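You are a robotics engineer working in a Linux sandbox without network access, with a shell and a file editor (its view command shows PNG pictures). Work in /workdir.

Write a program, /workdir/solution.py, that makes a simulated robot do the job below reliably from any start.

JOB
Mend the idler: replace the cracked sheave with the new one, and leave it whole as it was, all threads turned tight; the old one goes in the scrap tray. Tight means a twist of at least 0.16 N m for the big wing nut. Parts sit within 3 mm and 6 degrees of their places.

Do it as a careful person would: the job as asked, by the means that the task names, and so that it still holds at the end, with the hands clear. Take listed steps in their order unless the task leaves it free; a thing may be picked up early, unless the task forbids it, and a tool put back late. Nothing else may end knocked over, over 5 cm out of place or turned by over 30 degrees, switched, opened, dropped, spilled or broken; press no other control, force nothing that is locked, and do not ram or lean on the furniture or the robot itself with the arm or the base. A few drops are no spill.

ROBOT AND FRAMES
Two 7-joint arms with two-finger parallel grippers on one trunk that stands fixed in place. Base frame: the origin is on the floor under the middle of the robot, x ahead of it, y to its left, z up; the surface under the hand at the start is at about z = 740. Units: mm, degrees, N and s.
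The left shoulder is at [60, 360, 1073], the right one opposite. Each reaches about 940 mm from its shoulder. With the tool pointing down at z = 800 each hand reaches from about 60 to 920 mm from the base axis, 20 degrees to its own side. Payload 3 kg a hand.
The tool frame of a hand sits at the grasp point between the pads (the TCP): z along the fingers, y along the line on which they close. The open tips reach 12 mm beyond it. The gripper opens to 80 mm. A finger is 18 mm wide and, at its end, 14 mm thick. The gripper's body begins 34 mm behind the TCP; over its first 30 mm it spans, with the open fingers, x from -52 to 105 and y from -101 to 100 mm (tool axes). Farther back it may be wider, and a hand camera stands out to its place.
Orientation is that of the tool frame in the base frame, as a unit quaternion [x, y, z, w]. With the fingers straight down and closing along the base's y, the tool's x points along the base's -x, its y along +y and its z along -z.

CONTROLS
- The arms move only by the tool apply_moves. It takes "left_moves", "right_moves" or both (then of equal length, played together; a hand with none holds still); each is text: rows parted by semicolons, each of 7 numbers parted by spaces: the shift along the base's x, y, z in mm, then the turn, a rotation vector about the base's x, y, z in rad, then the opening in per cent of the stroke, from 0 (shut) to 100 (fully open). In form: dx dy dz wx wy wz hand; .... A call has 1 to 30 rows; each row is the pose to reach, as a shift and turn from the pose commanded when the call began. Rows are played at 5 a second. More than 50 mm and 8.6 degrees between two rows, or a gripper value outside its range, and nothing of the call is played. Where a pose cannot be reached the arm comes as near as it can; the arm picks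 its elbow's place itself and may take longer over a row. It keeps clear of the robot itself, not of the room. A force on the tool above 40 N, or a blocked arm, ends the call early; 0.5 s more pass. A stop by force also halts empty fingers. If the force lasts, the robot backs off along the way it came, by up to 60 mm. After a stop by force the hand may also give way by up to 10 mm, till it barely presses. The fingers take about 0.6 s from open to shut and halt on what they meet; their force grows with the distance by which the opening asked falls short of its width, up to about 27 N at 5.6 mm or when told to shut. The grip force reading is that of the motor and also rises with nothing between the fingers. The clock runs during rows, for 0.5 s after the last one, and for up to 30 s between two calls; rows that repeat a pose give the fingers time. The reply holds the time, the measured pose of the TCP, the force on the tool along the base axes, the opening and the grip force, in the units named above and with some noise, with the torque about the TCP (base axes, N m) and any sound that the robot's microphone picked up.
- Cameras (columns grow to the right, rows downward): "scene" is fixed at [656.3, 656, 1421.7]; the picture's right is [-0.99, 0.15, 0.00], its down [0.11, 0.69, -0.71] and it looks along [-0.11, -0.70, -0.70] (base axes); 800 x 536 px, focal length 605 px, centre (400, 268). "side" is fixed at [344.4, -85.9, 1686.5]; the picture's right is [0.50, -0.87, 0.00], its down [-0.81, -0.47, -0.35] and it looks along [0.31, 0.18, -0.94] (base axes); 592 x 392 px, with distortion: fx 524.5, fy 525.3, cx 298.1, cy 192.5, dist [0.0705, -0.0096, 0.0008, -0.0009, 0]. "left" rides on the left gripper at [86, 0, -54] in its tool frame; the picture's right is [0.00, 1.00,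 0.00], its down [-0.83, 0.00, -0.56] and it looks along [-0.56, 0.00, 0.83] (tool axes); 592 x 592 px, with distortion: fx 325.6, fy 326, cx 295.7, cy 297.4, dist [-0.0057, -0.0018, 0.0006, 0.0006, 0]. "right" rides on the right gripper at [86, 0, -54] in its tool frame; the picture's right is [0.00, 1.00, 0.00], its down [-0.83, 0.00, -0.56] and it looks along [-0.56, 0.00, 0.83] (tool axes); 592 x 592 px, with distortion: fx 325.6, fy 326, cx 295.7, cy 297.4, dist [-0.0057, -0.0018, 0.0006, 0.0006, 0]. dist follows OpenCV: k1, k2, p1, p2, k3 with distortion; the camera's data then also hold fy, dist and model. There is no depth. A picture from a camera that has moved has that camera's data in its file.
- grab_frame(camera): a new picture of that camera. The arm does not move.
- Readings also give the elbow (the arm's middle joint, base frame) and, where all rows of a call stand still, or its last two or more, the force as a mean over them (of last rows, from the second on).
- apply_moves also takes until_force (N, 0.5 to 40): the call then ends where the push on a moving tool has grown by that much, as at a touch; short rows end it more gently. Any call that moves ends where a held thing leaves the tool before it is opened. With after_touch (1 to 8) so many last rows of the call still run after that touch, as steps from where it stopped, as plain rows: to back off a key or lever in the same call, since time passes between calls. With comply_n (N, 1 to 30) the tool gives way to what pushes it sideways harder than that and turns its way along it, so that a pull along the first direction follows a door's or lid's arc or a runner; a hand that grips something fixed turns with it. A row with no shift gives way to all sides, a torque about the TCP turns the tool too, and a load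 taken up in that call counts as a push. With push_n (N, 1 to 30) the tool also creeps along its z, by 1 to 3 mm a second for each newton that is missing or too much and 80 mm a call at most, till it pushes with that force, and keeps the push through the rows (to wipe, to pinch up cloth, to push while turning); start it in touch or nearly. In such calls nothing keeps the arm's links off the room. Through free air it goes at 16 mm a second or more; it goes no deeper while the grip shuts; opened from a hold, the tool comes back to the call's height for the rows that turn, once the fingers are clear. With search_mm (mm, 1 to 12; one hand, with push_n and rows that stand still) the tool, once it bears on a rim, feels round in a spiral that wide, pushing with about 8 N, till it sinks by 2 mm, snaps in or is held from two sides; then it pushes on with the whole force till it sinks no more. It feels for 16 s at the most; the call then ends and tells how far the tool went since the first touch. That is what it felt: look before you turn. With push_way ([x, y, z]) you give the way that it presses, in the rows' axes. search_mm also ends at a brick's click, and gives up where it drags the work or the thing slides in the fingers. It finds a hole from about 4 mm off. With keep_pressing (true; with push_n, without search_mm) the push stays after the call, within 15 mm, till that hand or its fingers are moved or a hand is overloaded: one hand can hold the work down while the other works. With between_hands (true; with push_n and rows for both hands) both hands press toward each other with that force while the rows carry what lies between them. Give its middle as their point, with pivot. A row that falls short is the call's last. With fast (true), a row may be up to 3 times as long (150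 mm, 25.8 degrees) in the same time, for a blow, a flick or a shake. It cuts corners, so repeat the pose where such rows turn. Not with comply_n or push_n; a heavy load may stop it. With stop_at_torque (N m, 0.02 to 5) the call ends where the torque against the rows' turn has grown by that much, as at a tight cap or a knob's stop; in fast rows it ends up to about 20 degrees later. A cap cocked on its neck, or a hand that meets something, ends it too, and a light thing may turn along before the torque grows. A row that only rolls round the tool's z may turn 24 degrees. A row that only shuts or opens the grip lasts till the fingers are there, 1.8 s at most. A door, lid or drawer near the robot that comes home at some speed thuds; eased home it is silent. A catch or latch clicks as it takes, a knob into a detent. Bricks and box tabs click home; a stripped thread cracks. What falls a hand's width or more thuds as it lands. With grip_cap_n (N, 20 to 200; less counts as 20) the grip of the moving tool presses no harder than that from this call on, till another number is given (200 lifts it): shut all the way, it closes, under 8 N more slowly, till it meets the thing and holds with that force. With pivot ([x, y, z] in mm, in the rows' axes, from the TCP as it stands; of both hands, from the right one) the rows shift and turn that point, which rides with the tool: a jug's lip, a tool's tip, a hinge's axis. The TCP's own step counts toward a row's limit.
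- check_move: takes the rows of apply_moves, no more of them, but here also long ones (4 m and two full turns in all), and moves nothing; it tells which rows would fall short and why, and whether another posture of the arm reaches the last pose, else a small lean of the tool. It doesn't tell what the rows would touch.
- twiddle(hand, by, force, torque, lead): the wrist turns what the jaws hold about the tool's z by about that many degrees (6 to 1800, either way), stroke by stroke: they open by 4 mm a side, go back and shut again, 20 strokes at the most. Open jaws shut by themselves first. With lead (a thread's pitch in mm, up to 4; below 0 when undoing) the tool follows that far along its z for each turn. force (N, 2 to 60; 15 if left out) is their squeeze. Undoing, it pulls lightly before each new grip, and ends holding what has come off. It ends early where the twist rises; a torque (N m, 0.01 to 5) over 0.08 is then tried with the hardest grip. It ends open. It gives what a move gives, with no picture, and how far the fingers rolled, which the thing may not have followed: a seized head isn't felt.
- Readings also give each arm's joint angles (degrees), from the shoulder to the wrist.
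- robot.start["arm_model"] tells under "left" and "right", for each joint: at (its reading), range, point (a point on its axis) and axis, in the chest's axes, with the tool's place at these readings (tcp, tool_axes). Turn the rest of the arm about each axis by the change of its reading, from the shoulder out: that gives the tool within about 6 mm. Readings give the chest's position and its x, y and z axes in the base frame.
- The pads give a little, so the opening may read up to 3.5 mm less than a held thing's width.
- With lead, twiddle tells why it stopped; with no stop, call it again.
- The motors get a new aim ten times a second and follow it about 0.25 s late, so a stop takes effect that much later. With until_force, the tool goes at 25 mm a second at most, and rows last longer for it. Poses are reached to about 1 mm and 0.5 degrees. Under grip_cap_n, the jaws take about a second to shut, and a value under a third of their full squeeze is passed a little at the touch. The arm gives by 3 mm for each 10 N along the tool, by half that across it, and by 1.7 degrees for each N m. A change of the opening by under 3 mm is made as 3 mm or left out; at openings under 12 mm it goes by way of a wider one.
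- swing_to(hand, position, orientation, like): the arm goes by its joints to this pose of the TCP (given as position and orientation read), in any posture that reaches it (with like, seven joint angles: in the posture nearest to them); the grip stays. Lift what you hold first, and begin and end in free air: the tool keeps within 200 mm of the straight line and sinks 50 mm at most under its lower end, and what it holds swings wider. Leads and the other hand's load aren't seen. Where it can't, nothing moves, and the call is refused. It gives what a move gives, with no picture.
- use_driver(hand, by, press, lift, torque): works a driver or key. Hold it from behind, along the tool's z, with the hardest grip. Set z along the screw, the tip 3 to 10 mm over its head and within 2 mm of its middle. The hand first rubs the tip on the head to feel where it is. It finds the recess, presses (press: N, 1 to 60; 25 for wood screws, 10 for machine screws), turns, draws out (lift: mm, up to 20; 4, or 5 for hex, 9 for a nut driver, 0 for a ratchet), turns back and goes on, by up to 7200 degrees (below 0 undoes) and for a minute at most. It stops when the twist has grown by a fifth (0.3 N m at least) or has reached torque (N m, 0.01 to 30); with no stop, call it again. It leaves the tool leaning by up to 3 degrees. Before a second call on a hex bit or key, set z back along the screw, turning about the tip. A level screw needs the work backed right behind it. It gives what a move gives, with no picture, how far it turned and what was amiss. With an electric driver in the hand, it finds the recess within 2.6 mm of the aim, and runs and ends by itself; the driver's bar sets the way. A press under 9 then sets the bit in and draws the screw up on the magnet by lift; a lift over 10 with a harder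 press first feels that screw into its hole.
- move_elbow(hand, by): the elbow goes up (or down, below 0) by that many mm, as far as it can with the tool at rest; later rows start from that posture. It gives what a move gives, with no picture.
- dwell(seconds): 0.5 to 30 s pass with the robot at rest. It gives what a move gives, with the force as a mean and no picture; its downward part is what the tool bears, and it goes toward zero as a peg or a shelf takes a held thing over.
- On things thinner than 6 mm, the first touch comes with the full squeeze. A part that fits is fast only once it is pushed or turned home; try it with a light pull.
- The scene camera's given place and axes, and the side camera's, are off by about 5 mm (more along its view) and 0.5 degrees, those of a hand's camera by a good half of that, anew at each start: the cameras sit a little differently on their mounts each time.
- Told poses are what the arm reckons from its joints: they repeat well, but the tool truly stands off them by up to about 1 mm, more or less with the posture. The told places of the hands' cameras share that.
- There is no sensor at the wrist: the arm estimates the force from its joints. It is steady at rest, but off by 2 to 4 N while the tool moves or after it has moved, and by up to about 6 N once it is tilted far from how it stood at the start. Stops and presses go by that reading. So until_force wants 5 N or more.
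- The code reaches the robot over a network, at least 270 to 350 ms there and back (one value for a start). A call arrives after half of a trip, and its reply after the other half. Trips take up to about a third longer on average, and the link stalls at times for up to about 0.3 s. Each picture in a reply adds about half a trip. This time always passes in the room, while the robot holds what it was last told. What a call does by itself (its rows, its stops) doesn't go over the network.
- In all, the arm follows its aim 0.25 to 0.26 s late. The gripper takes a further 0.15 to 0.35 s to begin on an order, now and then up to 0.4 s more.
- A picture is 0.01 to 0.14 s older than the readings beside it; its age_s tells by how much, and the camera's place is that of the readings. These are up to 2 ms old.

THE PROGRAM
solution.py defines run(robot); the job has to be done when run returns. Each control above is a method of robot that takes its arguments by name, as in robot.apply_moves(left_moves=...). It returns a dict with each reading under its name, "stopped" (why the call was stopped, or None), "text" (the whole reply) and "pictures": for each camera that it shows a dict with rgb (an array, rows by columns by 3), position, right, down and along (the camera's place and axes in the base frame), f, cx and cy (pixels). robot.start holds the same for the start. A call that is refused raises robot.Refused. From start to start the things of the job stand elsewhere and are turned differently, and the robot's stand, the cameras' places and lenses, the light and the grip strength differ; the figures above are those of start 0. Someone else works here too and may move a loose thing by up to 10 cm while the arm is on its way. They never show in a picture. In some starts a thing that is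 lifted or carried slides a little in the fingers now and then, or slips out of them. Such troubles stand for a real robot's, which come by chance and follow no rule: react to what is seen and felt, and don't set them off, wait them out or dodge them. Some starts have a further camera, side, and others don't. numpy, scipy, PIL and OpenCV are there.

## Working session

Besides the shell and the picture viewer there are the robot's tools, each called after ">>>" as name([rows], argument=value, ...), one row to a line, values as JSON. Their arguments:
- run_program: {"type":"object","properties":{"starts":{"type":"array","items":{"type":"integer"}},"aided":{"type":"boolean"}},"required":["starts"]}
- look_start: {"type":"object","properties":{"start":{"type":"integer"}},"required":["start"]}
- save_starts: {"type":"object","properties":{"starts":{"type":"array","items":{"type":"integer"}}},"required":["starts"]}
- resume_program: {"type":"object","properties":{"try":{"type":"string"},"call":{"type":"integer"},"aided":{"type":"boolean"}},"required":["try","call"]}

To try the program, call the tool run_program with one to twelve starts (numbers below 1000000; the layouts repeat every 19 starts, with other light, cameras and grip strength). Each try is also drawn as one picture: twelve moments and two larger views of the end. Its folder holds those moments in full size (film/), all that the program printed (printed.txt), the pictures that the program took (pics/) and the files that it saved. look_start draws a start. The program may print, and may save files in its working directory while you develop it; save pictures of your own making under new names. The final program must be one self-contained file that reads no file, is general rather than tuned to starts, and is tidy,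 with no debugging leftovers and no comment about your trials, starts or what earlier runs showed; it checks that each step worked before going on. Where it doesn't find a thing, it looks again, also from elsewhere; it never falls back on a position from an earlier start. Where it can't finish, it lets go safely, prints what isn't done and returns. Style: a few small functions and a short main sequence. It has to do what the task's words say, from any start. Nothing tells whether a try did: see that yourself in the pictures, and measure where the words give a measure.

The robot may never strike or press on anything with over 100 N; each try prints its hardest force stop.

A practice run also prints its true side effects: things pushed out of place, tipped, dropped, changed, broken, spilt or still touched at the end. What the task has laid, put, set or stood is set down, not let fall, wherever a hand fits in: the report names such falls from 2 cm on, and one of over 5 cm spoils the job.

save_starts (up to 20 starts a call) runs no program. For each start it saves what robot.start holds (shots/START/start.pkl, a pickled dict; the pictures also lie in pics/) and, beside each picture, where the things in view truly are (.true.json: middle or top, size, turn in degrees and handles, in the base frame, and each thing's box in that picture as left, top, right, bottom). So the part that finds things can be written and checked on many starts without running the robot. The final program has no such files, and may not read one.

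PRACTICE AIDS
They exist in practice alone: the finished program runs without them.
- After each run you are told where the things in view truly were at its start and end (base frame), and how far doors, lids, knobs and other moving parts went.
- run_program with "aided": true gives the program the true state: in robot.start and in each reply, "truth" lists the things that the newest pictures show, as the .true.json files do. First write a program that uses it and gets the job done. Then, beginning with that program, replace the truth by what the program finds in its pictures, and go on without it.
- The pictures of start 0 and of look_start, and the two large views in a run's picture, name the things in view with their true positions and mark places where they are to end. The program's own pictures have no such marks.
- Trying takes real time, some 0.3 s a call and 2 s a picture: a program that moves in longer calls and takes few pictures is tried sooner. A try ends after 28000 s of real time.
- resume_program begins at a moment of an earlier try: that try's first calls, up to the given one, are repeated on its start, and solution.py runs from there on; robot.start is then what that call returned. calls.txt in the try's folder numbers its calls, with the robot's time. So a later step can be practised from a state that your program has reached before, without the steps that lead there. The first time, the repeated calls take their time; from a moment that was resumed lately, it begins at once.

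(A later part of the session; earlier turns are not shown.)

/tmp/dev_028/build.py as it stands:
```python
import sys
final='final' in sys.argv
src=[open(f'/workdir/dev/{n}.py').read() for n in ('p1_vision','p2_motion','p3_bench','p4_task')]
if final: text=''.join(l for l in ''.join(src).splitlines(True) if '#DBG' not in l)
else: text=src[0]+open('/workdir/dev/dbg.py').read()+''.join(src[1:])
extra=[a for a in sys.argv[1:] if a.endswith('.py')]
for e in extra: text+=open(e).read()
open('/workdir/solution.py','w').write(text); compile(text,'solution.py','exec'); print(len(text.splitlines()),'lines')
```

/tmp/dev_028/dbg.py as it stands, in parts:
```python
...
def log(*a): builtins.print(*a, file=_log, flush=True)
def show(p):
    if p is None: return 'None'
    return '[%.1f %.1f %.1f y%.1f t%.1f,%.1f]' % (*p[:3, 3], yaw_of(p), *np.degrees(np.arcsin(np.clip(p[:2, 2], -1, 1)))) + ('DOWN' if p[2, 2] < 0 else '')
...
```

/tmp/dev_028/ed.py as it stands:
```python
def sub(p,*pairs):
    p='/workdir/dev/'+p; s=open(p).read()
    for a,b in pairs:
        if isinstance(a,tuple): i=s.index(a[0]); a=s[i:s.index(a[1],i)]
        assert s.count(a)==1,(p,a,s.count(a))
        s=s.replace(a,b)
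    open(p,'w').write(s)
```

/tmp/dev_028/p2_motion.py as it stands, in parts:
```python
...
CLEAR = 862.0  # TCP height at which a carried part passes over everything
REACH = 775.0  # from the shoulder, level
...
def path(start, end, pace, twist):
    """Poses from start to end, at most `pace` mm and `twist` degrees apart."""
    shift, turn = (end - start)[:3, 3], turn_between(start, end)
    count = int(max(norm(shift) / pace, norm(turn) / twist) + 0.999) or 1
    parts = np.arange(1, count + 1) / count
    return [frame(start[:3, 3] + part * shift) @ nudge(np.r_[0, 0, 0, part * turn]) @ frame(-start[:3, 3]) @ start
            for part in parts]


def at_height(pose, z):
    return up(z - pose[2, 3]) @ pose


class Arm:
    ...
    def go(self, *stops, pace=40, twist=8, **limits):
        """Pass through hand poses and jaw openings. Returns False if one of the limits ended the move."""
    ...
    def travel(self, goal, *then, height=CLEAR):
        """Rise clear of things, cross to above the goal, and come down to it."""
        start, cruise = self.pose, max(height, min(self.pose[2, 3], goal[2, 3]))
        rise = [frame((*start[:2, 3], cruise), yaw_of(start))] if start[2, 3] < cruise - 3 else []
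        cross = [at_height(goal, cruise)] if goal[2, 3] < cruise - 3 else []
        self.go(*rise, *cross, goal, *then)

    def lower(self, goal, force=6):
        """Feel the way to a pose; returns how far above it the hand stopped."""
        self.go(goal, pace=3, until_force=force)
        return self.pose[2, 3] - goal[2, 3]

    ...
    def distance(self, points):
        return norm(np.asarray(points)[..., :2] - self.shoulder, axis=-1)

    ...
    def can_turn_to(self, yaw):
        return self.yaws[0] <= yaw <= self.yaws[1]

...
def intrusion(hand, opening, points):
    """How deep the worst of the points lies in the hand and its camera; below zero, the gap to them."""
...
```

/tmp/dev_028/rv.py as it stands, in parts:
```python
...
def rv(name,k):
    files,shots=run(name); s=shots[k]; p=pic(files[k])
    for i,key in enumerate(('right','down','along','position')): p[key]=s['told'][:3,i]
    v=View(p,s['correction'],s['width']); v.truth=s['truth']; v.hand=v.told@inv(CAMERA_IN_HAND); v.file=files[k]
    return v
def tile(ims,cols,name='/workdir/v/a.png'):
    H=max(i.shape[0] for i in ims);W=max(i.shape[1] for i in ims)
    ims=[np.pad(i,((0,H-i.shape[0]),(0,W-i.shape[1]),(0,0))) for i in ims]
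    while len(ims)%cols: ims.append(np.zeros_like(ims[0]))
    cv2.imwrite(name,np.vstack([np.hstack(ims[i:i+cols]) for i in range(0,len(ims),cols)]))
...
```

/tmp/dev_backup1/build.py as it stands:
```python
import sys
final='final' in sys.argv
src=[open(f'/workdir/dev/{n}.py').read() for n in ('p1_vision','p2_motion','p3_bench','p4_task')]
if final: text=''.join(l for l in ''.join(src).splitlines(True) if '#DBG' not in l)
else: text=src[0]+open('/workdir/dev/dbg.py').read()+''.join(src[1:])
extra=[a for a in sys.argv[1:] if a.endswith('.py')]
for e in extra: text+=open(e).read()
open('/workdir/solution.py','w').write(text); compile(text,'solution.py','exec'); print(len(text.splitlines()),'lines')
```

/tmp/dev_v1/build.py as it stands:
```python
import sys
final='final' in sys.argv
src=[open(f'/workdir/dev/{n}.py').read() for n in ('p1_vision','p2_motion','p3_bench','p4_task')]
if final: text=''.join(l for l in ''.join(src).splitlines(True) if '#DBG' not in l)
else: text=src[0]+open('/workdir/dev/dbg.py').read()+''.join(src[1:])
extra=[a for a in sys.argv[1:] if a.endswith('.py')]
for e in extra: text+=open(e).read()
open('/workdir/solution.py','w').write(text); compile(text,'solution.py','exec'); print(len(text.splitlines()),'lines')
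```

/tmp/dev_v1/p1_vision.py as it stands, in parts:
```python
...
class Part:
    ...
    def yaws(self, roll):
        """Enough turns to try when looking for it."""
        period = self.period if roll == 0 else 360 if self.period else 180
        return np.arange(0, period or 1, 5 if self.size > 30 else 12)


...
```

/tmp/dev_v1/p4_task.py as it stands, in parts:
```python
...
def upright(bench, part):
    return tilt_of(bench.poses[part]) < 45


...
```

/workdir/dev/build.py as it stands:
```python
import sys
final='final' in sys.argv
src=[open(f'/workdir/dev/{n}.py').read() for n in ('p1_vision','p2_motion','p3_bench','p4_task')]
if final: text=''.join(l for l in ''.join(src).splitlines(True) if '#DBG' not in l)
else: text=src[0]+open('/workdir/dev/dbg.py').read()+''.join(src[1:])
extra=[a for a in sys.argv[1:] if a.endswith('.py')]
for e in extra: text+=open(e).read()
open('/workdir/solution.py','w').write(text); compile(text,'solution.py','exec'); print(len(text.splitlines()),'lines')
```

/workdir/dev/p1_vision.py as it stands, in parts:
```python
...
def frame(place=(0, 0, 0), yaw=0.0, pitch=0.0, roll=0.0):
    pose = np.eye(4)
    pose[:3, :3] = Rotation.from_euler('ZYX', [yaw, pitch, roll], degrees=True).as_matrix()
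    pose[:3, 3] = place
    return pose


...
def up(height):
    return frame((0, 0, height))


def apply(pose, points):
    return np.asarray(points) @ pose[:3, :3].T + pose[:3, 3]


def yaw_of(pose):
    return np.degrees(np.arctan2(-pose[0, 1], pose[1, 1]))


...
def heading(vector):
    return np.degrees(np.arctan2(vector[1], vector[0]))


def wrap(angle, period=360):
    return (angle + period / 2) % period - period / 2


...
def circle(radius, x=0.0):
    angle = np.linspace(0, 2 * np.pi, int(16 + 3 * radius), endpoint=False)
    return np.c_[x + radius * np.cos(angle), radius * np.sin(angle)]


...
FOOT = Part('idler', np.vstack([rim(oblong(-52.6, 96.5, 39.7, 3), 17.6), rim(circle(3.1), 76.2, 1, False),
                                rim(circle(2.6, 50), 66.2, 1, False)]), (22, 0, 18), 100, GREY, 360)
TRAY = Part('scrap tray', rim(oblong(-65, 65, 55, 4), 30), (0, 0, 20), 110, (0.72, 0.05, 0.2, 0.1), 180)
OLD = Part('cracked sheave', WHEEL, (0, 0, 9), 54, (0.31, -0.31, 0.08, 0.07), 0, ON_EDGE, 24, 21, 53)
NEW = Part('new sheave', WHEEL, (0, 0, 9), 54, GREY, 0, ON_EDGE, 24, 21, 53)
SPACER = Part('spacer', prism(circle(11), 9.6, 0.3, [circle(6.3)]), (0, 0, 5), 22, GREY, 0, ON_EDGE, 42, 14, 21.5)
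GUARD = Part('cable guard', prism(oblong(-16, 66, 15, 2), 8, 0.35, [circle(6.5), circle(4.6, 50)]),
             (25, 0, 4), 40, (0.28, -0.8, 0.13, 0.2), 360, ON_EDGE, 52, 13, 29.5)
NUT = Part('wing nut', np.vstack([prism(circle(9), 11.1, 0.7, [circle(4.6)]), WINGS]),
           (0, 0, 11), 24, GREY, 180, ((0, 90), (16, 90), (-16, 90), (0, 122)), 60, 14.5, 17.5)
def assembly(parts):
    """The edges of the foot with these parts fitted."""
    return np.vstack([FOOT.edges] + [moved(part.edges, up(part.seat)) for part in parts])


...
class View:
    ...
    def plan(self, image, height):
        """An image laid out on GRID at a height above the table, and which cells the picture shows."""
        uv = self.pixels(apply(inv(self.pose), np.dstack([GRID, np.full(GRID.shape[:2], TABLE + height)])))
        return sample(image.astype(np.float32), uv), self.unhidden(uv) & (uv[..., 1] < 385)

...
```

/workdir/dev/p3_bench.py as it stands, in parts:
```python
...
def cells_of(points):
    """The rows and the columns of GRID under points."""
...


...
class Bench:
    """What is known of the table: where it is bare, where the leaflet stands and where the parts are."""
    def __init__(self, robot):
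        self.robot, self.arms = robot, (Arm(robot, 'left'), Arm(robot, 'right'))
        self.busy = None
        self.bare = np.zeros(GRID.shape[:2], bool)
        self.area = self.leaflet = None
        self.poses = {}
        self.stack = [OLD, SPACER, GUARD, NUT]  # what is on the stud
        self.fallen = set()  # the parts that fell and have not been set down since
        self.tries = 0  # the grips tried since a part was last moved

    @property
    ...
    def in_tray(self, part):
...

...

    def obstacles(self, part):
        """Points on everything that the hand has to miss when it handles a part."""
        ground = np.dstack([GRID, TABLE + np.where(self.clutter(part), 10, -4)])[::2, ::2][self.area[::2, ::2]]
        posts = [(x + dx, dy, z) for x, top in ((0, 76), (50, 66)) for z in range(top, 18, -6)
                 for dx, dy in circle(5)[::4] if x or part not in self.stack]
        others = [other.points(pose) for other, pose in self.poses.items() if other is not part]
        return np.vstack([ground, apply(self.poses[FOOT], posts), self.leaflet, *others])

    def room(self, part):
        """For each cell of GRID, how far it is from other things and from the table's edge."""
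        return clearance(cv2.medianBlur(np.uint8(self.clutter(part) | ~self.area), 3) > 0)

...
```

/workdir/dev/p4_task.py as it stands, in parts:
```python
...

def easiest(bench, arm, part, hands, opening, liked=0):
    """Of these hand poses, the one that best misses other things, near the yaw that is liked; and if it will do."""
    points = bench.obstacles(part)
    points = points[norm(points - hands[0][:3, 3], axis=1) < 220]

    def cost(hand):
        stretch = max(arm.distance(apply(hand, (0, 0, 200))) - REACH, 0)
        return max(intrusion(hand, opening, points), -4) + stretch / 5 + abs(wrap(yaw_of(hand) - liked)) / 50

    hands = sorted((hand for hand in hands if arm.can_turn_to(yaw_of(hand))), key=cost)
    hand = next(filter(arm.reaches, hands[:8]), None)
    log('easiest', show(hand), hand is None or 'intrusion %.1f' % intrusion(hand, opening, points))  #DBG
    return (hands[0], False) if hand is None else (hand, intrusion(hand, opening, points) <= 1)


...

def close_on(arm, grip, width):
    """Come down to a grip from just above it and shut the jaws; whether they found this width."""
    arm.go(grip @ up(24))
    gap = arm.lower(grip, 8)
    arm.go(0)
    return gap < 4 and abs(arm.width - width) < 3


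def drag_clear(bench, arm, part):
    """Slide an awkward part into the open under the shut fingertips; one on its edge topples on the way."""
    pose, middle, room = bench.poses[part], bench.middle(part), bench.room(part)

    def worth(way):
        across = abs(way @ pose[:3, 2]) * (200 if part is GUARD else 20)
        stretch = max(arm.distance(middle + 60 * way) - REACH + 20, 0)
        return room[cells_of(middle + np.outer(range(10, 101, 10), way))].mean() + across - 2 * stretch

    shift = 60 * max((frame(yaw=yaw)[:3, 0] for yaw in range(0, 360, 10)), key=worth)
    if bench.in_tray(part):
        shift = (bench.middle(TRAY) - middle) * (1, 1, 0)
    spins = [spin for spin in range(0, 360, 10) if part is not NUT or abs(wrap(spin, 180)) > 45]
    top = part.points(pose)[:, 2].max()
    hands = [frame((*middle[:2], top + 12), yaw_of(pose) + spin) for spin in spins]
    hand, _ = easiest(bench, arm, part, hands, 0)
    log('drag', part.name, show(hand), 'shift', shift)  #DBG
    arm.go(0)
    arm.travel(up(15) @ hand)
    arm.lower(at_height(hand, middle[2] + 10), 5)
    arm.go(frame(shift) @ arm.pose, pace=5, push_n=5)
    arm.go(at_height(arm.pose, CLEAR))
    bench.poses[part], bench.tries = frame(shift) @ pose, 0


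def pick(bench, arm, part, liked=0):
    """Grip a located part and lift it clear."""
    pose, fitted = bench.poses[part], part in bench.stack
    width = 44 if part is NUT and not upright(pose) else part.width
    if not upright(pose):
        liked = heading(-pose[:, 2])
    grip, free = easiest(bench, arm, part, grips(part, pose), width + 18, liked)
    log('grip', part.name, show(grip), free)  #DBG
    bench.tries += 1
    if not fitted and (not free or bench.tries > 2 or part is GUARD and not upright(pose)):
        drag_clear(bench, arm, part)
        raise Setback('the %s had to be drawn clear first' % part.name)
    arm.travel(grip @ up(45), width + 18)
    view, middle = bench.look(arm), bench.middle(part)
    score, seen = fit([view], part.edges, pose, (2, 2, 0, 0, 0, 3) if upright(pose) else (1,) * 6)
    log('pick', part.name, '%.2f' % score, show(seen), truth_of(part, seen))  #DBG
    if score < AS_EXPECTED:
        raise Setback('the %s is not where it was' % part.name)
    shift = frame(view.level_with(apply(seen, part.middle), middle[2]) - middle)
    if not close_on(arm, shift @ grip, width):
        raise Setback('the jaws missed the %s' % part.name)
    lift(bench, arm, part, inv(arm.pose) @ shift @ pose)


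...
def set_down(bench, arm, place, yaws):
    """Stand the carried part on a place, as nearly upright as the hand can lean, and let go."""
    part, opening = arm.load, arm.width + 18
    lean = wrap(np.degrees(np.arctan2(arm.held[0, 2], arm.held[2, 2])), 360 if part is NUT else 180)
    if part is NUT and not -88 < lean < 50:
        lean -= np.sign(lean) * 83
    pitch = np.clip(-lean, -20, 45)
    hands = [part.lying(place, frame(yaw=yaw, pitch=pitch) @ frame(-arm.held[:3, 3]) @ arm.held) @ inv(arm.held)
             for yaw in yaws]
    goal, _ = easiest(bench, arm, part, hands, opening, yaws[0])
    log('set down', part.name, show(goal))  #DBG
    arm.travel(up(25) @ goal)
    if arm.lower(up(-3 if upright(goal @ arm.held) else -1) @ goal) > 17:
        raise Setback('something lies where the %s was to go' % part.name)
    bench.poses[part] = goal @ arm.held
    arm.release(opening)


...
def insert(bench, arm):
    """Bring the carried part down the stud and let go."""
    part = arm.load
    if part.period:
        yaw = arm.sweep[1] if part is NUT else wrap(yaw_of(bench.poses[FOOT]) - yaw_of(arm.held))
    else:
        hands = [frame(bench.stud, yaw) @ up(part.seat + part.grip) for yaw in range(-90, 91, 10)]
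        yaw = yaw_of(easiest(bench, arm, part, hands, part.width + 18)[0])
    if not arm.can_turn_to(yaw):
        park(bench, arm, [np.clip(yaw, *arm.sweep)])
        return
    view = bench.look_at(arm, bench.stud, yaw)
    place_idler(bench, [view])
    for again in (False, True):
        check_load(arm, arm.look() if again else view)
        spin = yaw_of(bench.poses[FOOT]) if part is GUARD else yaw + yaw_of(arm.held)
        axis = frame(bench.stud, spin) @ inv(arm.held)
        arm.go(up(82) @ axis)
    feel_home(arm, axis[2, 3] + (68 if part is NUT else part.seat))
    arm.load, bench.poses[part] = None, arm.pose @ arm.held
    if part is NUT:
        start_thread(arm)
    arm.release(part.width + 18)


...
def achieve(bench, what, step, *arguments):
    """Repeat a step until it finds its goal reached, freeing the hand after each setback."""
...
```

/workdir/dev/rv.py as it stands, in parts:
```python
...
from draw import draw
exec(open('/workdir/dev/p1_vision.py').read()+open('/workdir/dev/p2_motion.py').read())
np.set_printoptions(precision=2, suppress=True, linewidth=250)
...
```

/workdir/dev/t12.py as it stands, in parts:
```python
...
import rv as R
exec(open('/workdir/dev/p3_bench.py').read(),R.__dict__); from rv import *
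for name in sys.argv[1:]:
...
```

```bash
cd /workdir; export PYTHONPATH=$PYTHONPATH:/workdir/dev; python3 - <<'EOF'
from ed import sub
sub('p2_motion.py',
('''    """Poses from start to end, at most `pace` mm and `twist` degrees apart."""
''','''    """Poses from start to end, at most `pace` mm and `twist` degrees apart; closer when coming down among things."""
    if end[2, 3] < min(start[2, 3], CLEAR) - 3:
        pace = min(pace, 12)
'''))
sub('p3_bench.py',
("        self.tries = 0  # the grips tried since a part was last moved\n",
 "        self.tries = 0  # the grips tried since a part was last moved\n"
 "        self.drags = []  # where each drag began, and its way\n"),
(("        others = [other.points(pose)", "    def room"),
'''        idler = np.vstack([posts, assembly([other for other in self.stack if other is not part])[:, 0]])
        others = [other.points(pose) for other, pose in self.poses.items() if other is not part]
        points = np.vstack([ground, apply(self.poses[FOOT], idler), self.leaflet, *others])
        return points[norm(points - near, axis=1) < 260]

'''),
('''    def obstacles(self, part):
        """Points on everything that the hand has to miss when it handles a part."""''',
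'''    def obstacles(self, part, near):
        """Points on everything that the hand has to miss when it handles a part near a place."""'''))
sub('p4_task.py',
(("def easiest", "def close_on"),
'''def easiest(bench, arm, part, choices, opening, liked=0):
    """A hand pose that misses other things, near the yaw that is liked, and whether it truly does.

    The choices are lists of poses; a later list is only used if the earlier ones will not do.
    """
    def cost(hand):
        stretch = max(arm.distance(apply(hand, (0, 0, 200))) - REACH, 0)
        return max(intrusion(hand, opening, points), -4) + stretch / 5 + abs(wrap(yaw_of(hand) - liked)) / 50

    points = bench.obstacles(part, choices[0][0][:3, 3])
    for hands in choices:
        hands = sorted((hand for hand in hands if arm.can_turn_to(yaw_of(hand))), key=cost)
        hand = next(filter(arm.reaches, hands[:8]), None)
        log('easiest', show(hand), hand is None or 'intrusion %.1f' % intrusion(hand, opening, points))  #DBG
        if hand is not None and intrusion(hand, opening, points) <= 1:
            return hand, True
    return hands[0] if hand is None else hand, False


def grips(part, pose):
    """The choices of hand poses for a part: along its bore, or across it and leaning if it lies on its side."""
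    if upright(pose):
        spins = {GUARD: (0, 180), NUT: (0, 25, -25, 180, 155, -155)}.get(part, np.arange(0, 360, 10) - yaw_of(pose))
        return [[pose @ frame((part.middle[0], 0, part.grip), spin) for spin in spins]]
    centre, yaw, offset = apply(pose, part.middle), heading(pose[:, 2]), frame((-3, 0, 8))
    if part is NUT:  # by the tips of its wings, with the fingertips down on what it lies on
        centre = (*apply(pose, (0, 0, 15))[:2], part.points(pose)[:, 2].min() + 8.5)
        yaw, offset = heading(pose[:, 0]) + 90, frame((3, 0, 5))
    return [[frame(centre, yaw + spin, lean) @ offset for spin in (0, 180)] for lean in (-20, 0)]


'''),
(("def drag_clear", "def pick"),
'''def way_out(bench, arm, part, hand):
    """The way to drag a part: into the open, not rolling it, and not one that has failed to move it."""
    middle, room = bench.middle(part), bench.room(part)
    points = bench.obstacles(part, middle)

    def worth(way):
        free = room[cells_of(middle + np.outer(range(10, 101, 10), way))].mean()
        across = abs(way @ bench.poses[part][:3, 2])
        bump = max(intrusion(frame(step * way) @ hand, 0, points) + 2 for step in range(10, 61, 10))
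        stretch = arm.distance(middle + 60 * way) - REACH + 20
        failed = sum(norm(start - middle) < 25 and way @ old > 0.8 for start, old in bench.drags)
        return free + 150 * across - 30 * max(bump, 0) - 2 * max(stretch, 0) - 100 * failed

    return max((frame(yaw=yaw)[:3, 0] for yaw in range(0, 360, 10)), key=worth)


def drag_clear(bench, arm, part):
    """Slide an awkward part into the open under the shut fingertips; one on its edge topples on the way."""
    pose, middle = bench.poses[part], bench.middle(part)
    spins = [spin for spin in range(0, 360, 15) if part is not NUT or abs(wrap(spin, 180)) > 45]
    top = part.points(pose)[:, 2].max()
    choices = [[frame((*place, top + 12), yaw_of(pose) + spin) for place in places for spin in spins]
               for places in (middle[None, :2], middle[:2] + circle(6)[::4], middle[:2] + circle(12)[::6])]
    hand, _ = easiest(bench, arm, part, choices, 0)
    way = way_out(bench, arm, part, hand)
    bench.drags.append((middle, way))
    shift = frame((bench.middle(TRAY) - middle) * (1, 1, 0) if bench.in_tray(part) else 60 * way)
    log('drag', part.name, show(hand), 'shift', shift[:3, 3])  #DBG
    arm.go(0)
    arm.travel(up(15) @ hand)
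    arm.lower(at_height(hand, middle[2] + 10), 5)
    arm.go(shift @ arm.pose, pace=5, push_n=5)
    arm.go(at_height(arm.pose, CLEAR))
    bench.poses[part], bench.tries = shift @ pose, 0


'''),
("    goal, _ = easiest(bench, arm, part, hands, opening, yaws[0])", "    goal, _ = easiest(bench, arm, part, [hands], opening, yaws[0])"),
("        yaw = yaw_of(easiest(bench, arm, part, hands, part.width + 18)[0])", "        yaw = yaw_of(easiest(bench, arm, part, [hands], part.width + 18)[0])"))
EOF
python3 dev/build.py dev/x2.py; grep -n 'DROP' runs/037_start13/log.txt | head -2; grep -n 'grab_frame' runs/037_start13/calls.txt | sed -n '19,21p'; awk '/^find wing nut 0.60 .692/{exit} /^  pic/{n=$2} END{print n}' runs/037_start1/log.txt
```

```text
1236 lines
99:DROP at row 2
453:DROP at row 1
43:43 92.0 s grab_frame
84:84 203.5 s grab_frame
86:86 206.2 s grab_frame
92
```

```bash
cd /workdir; grep 'grab_frame' runs/037_start1/calls.txt | sed -n '93,97p'; cat > dev/x12.py <<'EOF'

# practice only: go on from a fallen nut
def run(robot):
    bench = Bench(robot); early = robot.start['time_s'] < 300
    bench.stack = [OLD if early else NEW, SPACER, GUARD]; bench.fallen.add(NUT)
    bench.busy = min(bench.arms, key=lambda arm: arm.pose[2, 3])
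    achieve(bench, 'bearings', get_bearings)
    for arm in bench.arms: achieve(bench, 'cal', calibrate, arm)
    bench.poses[NUT] = frame((670, 0, 740)) if early else frame((700, 185, 740))
    if early:
        for part in (NUT, GUARD, SPACER): achieve(bench, 'off ' + part.name, take_off, part)
    else:
        achieve(bench, 'tighten', tighten)
    achieve(bench, 'back', stand_back)
EOF
python3 dev/build.py dev/x12.py
```

```text
362 737.1 s grab_frame
372 761.8 s grab_frame
374 763.7 s grab_frame
384 786.1 s grab_frame
386 789.2 s grab_frame
1222 lines
```

>>> resume_program(try="037_start13", call=86, aided=true)

```text
start 13: the program ran to its end; ended at 520 s after 156 calls; force stops 0; side effects: none; picture: runs/038_start13/film.png
truly, at the start (base frame, mm): idler foot middle [704.0, -6.0, 778.0], turned -117.0 degrees; sheave middle [667.0, -231.0, 759.0], turned -51.0 degrees; idler spacer middle [714.0, 13.0, 787.0], turned -117.0 degrees; yellow cable guard middle [702.0, -9.0, 796.0], turned -117.0 degrees; big wing nut middle [714.0, 13.0, 811.0], turned -117.0 degrees; cracked sheave middle [714.0, 13.0, 773.0], turned -117.0 degrees; scrap tray top [650.0, 255.0, 744.0], turned -90.0 degrees; scrap tray middle [650.0, 255.0, 755.0], turned -90.0 degrees; sheave board middle [709.0, -209.0, 748.0], turned -128.0 degrees; idler leaflet middle [865.0, 98.0, 885.0], turned -89.0 degrees
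truly, at the end (base frame, mm): idler foot middle [703.0, -6.0, 778.0], turned -117.0 degrees; brass thrust ring middle [714.0, 13.0, 761.0], turned -117.0 degrees; sheave middle [667.0, -231.0, 759.0], turned -51.0 degrees; idler spacer middle [608.0, -134.0, 745.0], turned -133.0 degrees; yellow cable guard middle [551.0, -36.0, 744.0], turned -117.0 degrees; big wing nut middle [540.0, 84.0, 749.0], turned 149.0 degrees; cracked sheave middle [714.0, 13.0, 773.0], turned -125.0 degrees; scrap tray top [650.0, 255.0, 744.0], turned -90.0 degrees; scrap tray middle [650.0, 255.0, 755.0], turned -90.0 degrees; duster middle [724.0, 629.0, 760.0], its own corners [[654.0, 543.0, 741.0], [752.0, 586.0, 741.0], [819.0, 748.0, 758.0], [701.0, 562.0, 798.0]], 27% lying open; sheave board middle [709.0, -209.0, 748.0], turned -128.0 degrees
off wing nut: the wing nut had to be drawn clear first; trying again
off wing nut: the wing nut had to be drawn clear first; trying again
off wing nut: the wing nut had to be drawn clear first; trying again
off cable guard: the cable guard slipped; trying again
off cable guard: the cable guard slipped; trying again
```

```bash
cd /workdir; tail -5 solution.py; grep -v '^  go\|^  pic\|^calib\|^align\|^corr\|^==\|^idler\|find idler' runs/038_start13/log.txt | cut -c1-135 | sed -n 4,48p
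```

```text
    if early:
        for part in (NUT, GUARD, SPACER): achieve(bench, 'off ' + part.name, take_off, part)
    else:
        achieve(bench, 'tighten', tighten)
    achieve(bench, 'back', stand_back)
on stud wing nut 0.14 [-0.0 -0.0 62.4 y102.6 t-0.2,-1.0]
find wing nut 0.54 [677.8 -2.8 758.4 y-88.8 t-0.3,0.4] err [-0.29 -0.69  0.38] tyaw -89.0 ttilt 0 
easiest [677.7 -2.7 772.9 y66.2 t-0.3,0.4] intrusion 6.5
grip wing nut [677.7 -2.7 772.9 y66.2 t-0.3,0.4] False
easiest [677.7 -2.7 792.8 y-28.8 t0.0,-0.0] intrusion 0.1
drag wing nut [677.7 -2.7 792.8 y-28.8 t0.0,-0.0] shift [-51.96  30.     0.  ]
SETBACK the wing nut had to be drawn clear first
find wing nut 0.46 [652.7 0.5 761.3 y42.2 t-11.5,11.3]DOWN err [-0.45 -0.38 -0.3 ] tyaw -135.0 ttilt 162 
easiest [650.5 2.6 754.2 y-47.6 t-13.3,14.6] intrusion 7.1
easiest [651.8 1.2 753.5 y-47.6 t0.0,0.0] intrusion 12.1
grip wing nut [651.8 1.2 753.5 y-47.6 t0.0,0.0] False
easiest [650.5 2.6 775.8 y-32.8 t0.0,0.0] intrusion -6.2
drag wing nut [650.5 2.6 775.8 y-32.8 t0.0,0.0] shift [-45.96  38.57   0.  ]
SETBACK the wing nut had to be drawn clear first
find wing nut 0.44 [636.1 15.5 752.6 y-135.8 t35.2,-37.3]DOWN err [-0.52 -0.15 -1.46] tyaw -136.0 ttilt 122 
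easiest [645.6 5.6 754.2 y-46.3 t-13.7,14.3] intrusion 5.9
easiest [646.9 4.3 753.5 y-46.3 t0.0,0.0] intrusion 9.1
grip wing nut [646.9 4.3 753.5 y-46.3 t0.0,0.0] False
easiest [642.5 8.8 772.9 y-30.8 t0.0,-0.0] intrusion -4.7
drag wing nut [642.5 8.8 772.9 y-30.8 t0.0,-0.0] shift [-10.42  59.09   0.  ]
SETBACK the wing nut had to be drawn clear first
find wing nut 0.54 [626.3 63.7 747.1 y136.1 t39.2,-50.8] err [ 0.27 -0.78 -1.62] tyaw -141.0 ttilt 90 
easiest [636.5 51.3 754.2 y-51.2 t-12.4,15.5] intrusion -3.1
grip wing nut [636.5 51.3 754.2 y-51.2 t-12.4,15.5] True
pick wing nut 0.39 [625.6 64.3 747.5 y138.1 t39.5,-50.4] err [-0.44 -0.21 -1.05] tyaw -141.0 ttilt 90
easiest [537.5 81.6 754.2 y-120.0 t9.8,17.2] intrusion -3.0
set down wing nut [537.5 81.6 754.2 y-120.0 t9.8,17.2]
on stud cable guard 0.83 [-0.0 0.2 52.2 y0.0 t0.3,-0.7]
easiest [702.7 -8.6 805.0 y63.4 t-0.7,0.0] intrusion -11.9
grip cable guard [702.7 -8.6 805.0 y63.4 t-0.7,0.0] True
pick cable guard 0.70 [714.2 13.8 792.2 y-116.9 t-0.7,0.0] err [-0.17  0.55  0.03] tyaw -117.0 ttilt 1
easiest [552.0 -36.0 753.0 y63.3 t-0.0,-0.0] intrusion -5.0
set down cable guard [552.0 -36.0 753.0 y63.3 t-0.0,-0.0]
SETBACK the cable guard slipped
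find cable guard 0.93 [555.4 -10.1 740.1 y-108.7 t-4.9,1.1] err [ 0.04  0.26 -0.13] tyaw -109.0 ttilt 0 
easiest [547.4 -33.8 753.0 y71.3 t0.0,0.0] intrusion -5.0
grip cable guard [547.4 -33.8 753.0 y71.3 t0.0,0.0] True
pick cable guard 0.94 [555.1 -9.6 740.0 y-108.9 t0.0,0.0] err [0.05 0.7  0.  ] tyaw -109.0 ttilt 0
SETBACK the cable guard slipped
find cable guard 0.93 [558.5 -1.8 740.2 y-109.3 t-1.4,0.3] err [0.16 0.61 0.14] tyaw -110.0 ttilt 0 
easiest [550.3 -25.4 753.0 y70.7 t0.0,0.0] intrusion -5.0
grip cable guard [550.3 -25.4 753.0 y70.7 t0.0,0.0] True
pick cable guard 0.94 [558.6 -1.8 740.0 y-109.4 t0.0,0.0] err [0.35 0.61 0.  ] tyaw -110.0 ttilt 0
easiest [552.0 -36.0 753.0 y63.3 t0.0,0.0] intrusion -5.0
set down cable guard [552.0 -36.0 753.0 y63.3 t0.0,0.0]
```

>>> resume_program(try="037_start1", call=374, aided=true)

```text
start 1: the program ran to its end; ended at 1331 s after 271 calls; force stops 1, the hardest at 40 N; side effects: none; picture: runs/039_start1/film.png
truly, at the start (base frame, mm): idler foot middle [735.0, 60.0, 778.0], turned -25.0 degrees; sheave middle [741.0, -119.0, 759.0], turned -25.0 degrees; idler spacer middle [715.0, 69.0, 787.0], turned -25.0 degrees; yellow cable guard middle [738.0, 58.0, 796.0], turned -25.0 degrees; big wing nut middle [715.0, 69.0, 811.0], turned -25.0 degrees; cracked sheave middle [715.0, 69.0, 773.0], turned -25.0 degrees; scrap tray top [700.0, 305.0, 744.0], turned -90.0 degrees; scrap tray middle [700.0, 305.0, 755.0], turned -90.0 degrees; sheave board middle [777.0, -108.0, 748.0], turned -93.0 degrees; idler leaflet middle [926.0, 211.0, 885.0], turned -89.0 degrees
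truly, at the end (base frame, mm): idler foot middle [735.0, 60.0, 778.0], turned -26.0 degrees; sheave middle [715.0, 69.0, 773.0], turned -25.0 degrees; yellow cable guard middle [737.0, 58.0, 796.0], turned -26.0 degrees; big wing nut middle [715.0, 69.0, 811.0], turned 43.0 degrees; cracked sheave middle [700.0, 305.0, 753.0], turned -26.0 degrees; scrap tray top [700.0, 305.0, 744.0], turned -90.0 degrees; scrap tray middle [700.0, 305.0, 755.0], turned -90.0 degrees
The wing nut bears a twist of 0.80 N m.
```

```bash
cd /workdir; grep -v '^  go\|^  pic\|^calib\|^align\|^corr\|^==\|^idler\|find idler' runs/039_start1/log.txt | cut -c1-135 | sed -n 4,34p; grep -n 'passed its limit\|stops so far' runs/039_start1/log.txt | head -3 | cut -c1-300; echo; grep -n 'passed its limit' runs/037_start1/log.txt | grep ' go' | sed -E 's/ E \[[^]]*\]//' | cut -c1-200; echo; grep -B2 '^SETBACK the cable guard slipped' runs/038_start13/log.txt | sed -E 's/ E \[[^]]*\]//' | cut -c1-200
```

```text
find wing nut 0.46 [709.1 174.9 748.3 y-89.7 t-11.4,78.2] err [-0.08 -0.32 -0.2 ] tyaw -166.0 ttilt 90 
easiest [706.4 188.5 754.2 y-77.9 t-4.1,19.5] intrusion -2.5
grip wing nut [706.4 188.5 754.2 y-77.9 t-4.1,19.5] True
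pick wing nut 0.49 [709.3 175.2 748.5 y-85.6 t-12.4,77.4] err [-0.08 -0.02 -0.09] tyaw -166.0 ttilt 90
easiest [581.1 128.0 757.5 y-0.0 t45.0,-0.0] intrusion -5.5
set down wing nut [581.1 128.0 757.5 y-0.0 t45.0,-0.0]
find wing nut 0.57 [583.9 128.2 740.2 y106.5 t1.6,-2.3] err [ 0.21 -0.21  0.22] tyaw -74.0 ttilt 0 
easiest [583.9 128.2 754.5 y-48.5 t0.0,0.0] intrusion -6.5
grip wing nut [583.9 128.2 754.5 y-48.5 t0.0,0.0] True
pick wing nut 0.49 [584.2 127.9 740.0 y105.8 t0.0,0.0] err [ 0.19 -0.06  0.  ] tyaw -74.0 ttilt 0
in hand wing nut 0.43 [-0.1 0.2 -14.5 y154.5 t0.1,-0.5] | free 0.46 [-1.2 0.7 -13.8 y155.0 t0.5,-2.3] | was [0.0 0.0 -14.5 y155.0 t-0.0
in hand wing nut 0.45 [-0.2 0.4 -14.6 y154.6 t0.3,-1.1] | free 0.46 [-0.9 0.8 -14.0 y154.8 t0.4,-2.4] | was [-0.1 0.2 -14.5 y154.5 t0.1
on stud wing nut 0.56 [-0.2 0.2 66.7 y70.8 t0.9,0.4]
TWIST 0.35 0.19
TWIST 0.34 0.15
TWIST 0.36 0.22
TWIST 0.49 0.2
TWIST 0.32 0.14
TWIST 0.31 0.06
TWIST 0.39 0.15
TWIST 0.45 0.26
TWIST 0.45 0.2
TWIST 0.42 0.1
TWIST 0.8 0.0
on stud wing nut 0.56 [0.0 0.1 59.6 y68.3 t0.6,0.7]
2:  go l t766 [560.0 230.0 1040.0 y-0.0 t0.0,0.0] -> [560.5 230.2 1040.1 y0.1 t-0.2,0.1] w 80.2 E [ 121  346 1393] F [1.0, -0.8, 0.0] Mz 0.05   stops so far: 1, the hardest at 40 N
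4:  go l t769 [480.0 430.0 1040.0 y-0.0 t0.0,0.0] -> [480.0 430.6 1040.4 y-0.2 t-0.0,-0.2] w 80.2 E [  30  395 1396] F [-1.4, 1.3, 1.5] Mz 0.09   stops so far: 1, the hardest at 40 N
5:  go r t772 [560.0 -230.0 1040.0 y-0.0 t0.0,0.0] -> [559.7 -230.2 1040.2 y-0.0 t0.1,-0.1] w 80.2 E [ 121 -338 1393] F [0.2, -0.6, 0.6] Mz -0.29   stops so far: 1, the hardest at 40 N

509:  go l t756 [748.1 174.9 773.3 y-42.7 t0.2,-0.2] -> [721.1 184.7 769.7 y-42.8 t0.3,0.0] w 9.9 F [-1.0, -1.4, 0.4] Mz 0.14 {'push_n': 5} stopped in row 8 (left hand): the force on the tool passed i
526:  go l t780 [764.3 165.3 769.9 y0.7 t0.2,0.0] -> [714.8 183.2 769.7 y0.7 t0.2,0.0] w 0.0 F [-0.2, 0.5, 0.3] Mz 0.25 {'push_n': 5} stopped in row 3 (left hand): the force on the tool passed its lim
543:  go l t806 [767.6 163.6 769.7 y-3.2 t-0.1,0.1] -> [750.1 170.7 770.0 y-3.2 t0.0,0.1] w 9.1 F [-0.9, -0.9, -0.2] Mz 0.05 {'push_n': 5} stopped in row 10 (left hand): the force on the tool passed i
627:  go l t926 [792.8 211.1 759.0 y3.4 t0.0,0.0] -> [792.8 211.6 769.9 y3.6 t-0.0,0.2] w 9.9 F [-1.1, -1.0, 1.3] Mz 0.22 {'until_force': 5} stopped in row 8 (left hand): the force on the tool passed 

set down cable guard [552.0 -36.0 753.0 y63.3 t-0.0,-0.0]
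  go r t437 [552.0 -36.0 778.0 y63.3 t-0.0,-0.0] -> [552.5 -35.7 797.5 y63.3 t-0.2,0.1] w 0.0 F [1.3, -0.5, -0.4] Mz 0.07  stopped in row 10 (right hand): the held thing left the tool; the commanded p
SETBACK the cable guard slipped
--
  go r t458 [547.1 -33.3 753.0 y71.3 t0.0,-0.0] -> [547.1 -33.0 752.7 y71.2 t-0.0,-0.0] w 29.2 F [3.1, -1.4, -0.3] Mz -0.1  
  go r t460 [547.1 -33.3 862.0 y71.3 t0.0,-0.0] -> [546.9 -33.4 861.8 y71.2 t-0.0,-0.0] w 0.0 F [1.0, -0.6, 1.1] Mz 0.04  stopped in row 6 (right hand): the held thing left the tool; the commanded pos
SETBACK the cable guard slipped
```

```bash
cd /workdir; export PYTHONPATH=$PYTHONPATH:/workdir/dev; python3 - <<'EOF'
from rv import *
ims=[]
for k in (93,94):
    v=rv('037_start1',k)
    tint,shown=v.plan(v.tint,0)
    rgb,_=v.plan(v.rgb,0)
    bad=(norm(tint,axis=2)>=0.11)&shown
    i0,j0=int((709-360)/2)-55,int((175+600)/2)-55
    a=np.uint8(np.clip(rgb,0,255))[i0:i0+110,j0:j0+110,::-1].copy(); b=a.copy(); b[bad[i0:i0+110,j0:j0+110]]=(255,0,255); b[~shown[i0:i0+110,j0:j0+110]]//=3
    ims+=[cv2.resize(x[::-1,::-1],None,fx=3,fy=3,interpolation=cv2.INTER_NEAREST) for x in (a,b)]
tile(ims,4)
EOF
```

```text
(no output)
```

View /workdir/v/a.png

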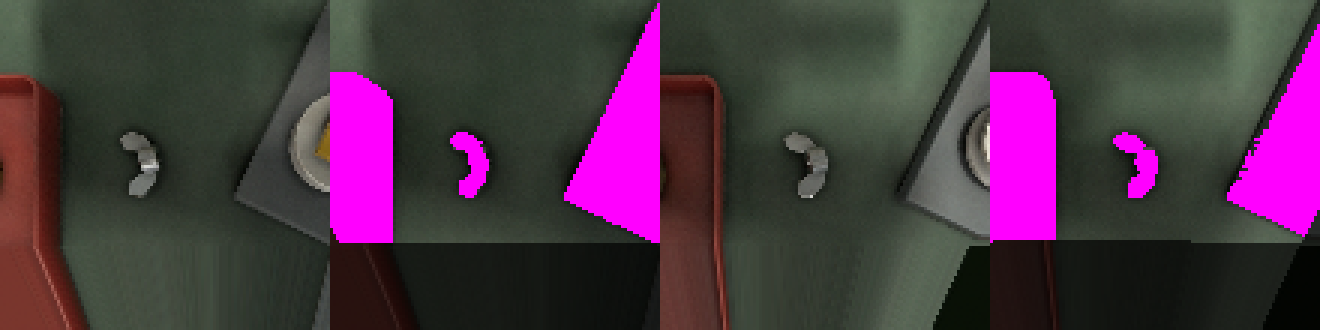

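```bash
cd /workdir; python3 dev/build.py dev/x2.py
```

```text
1236 lines
```

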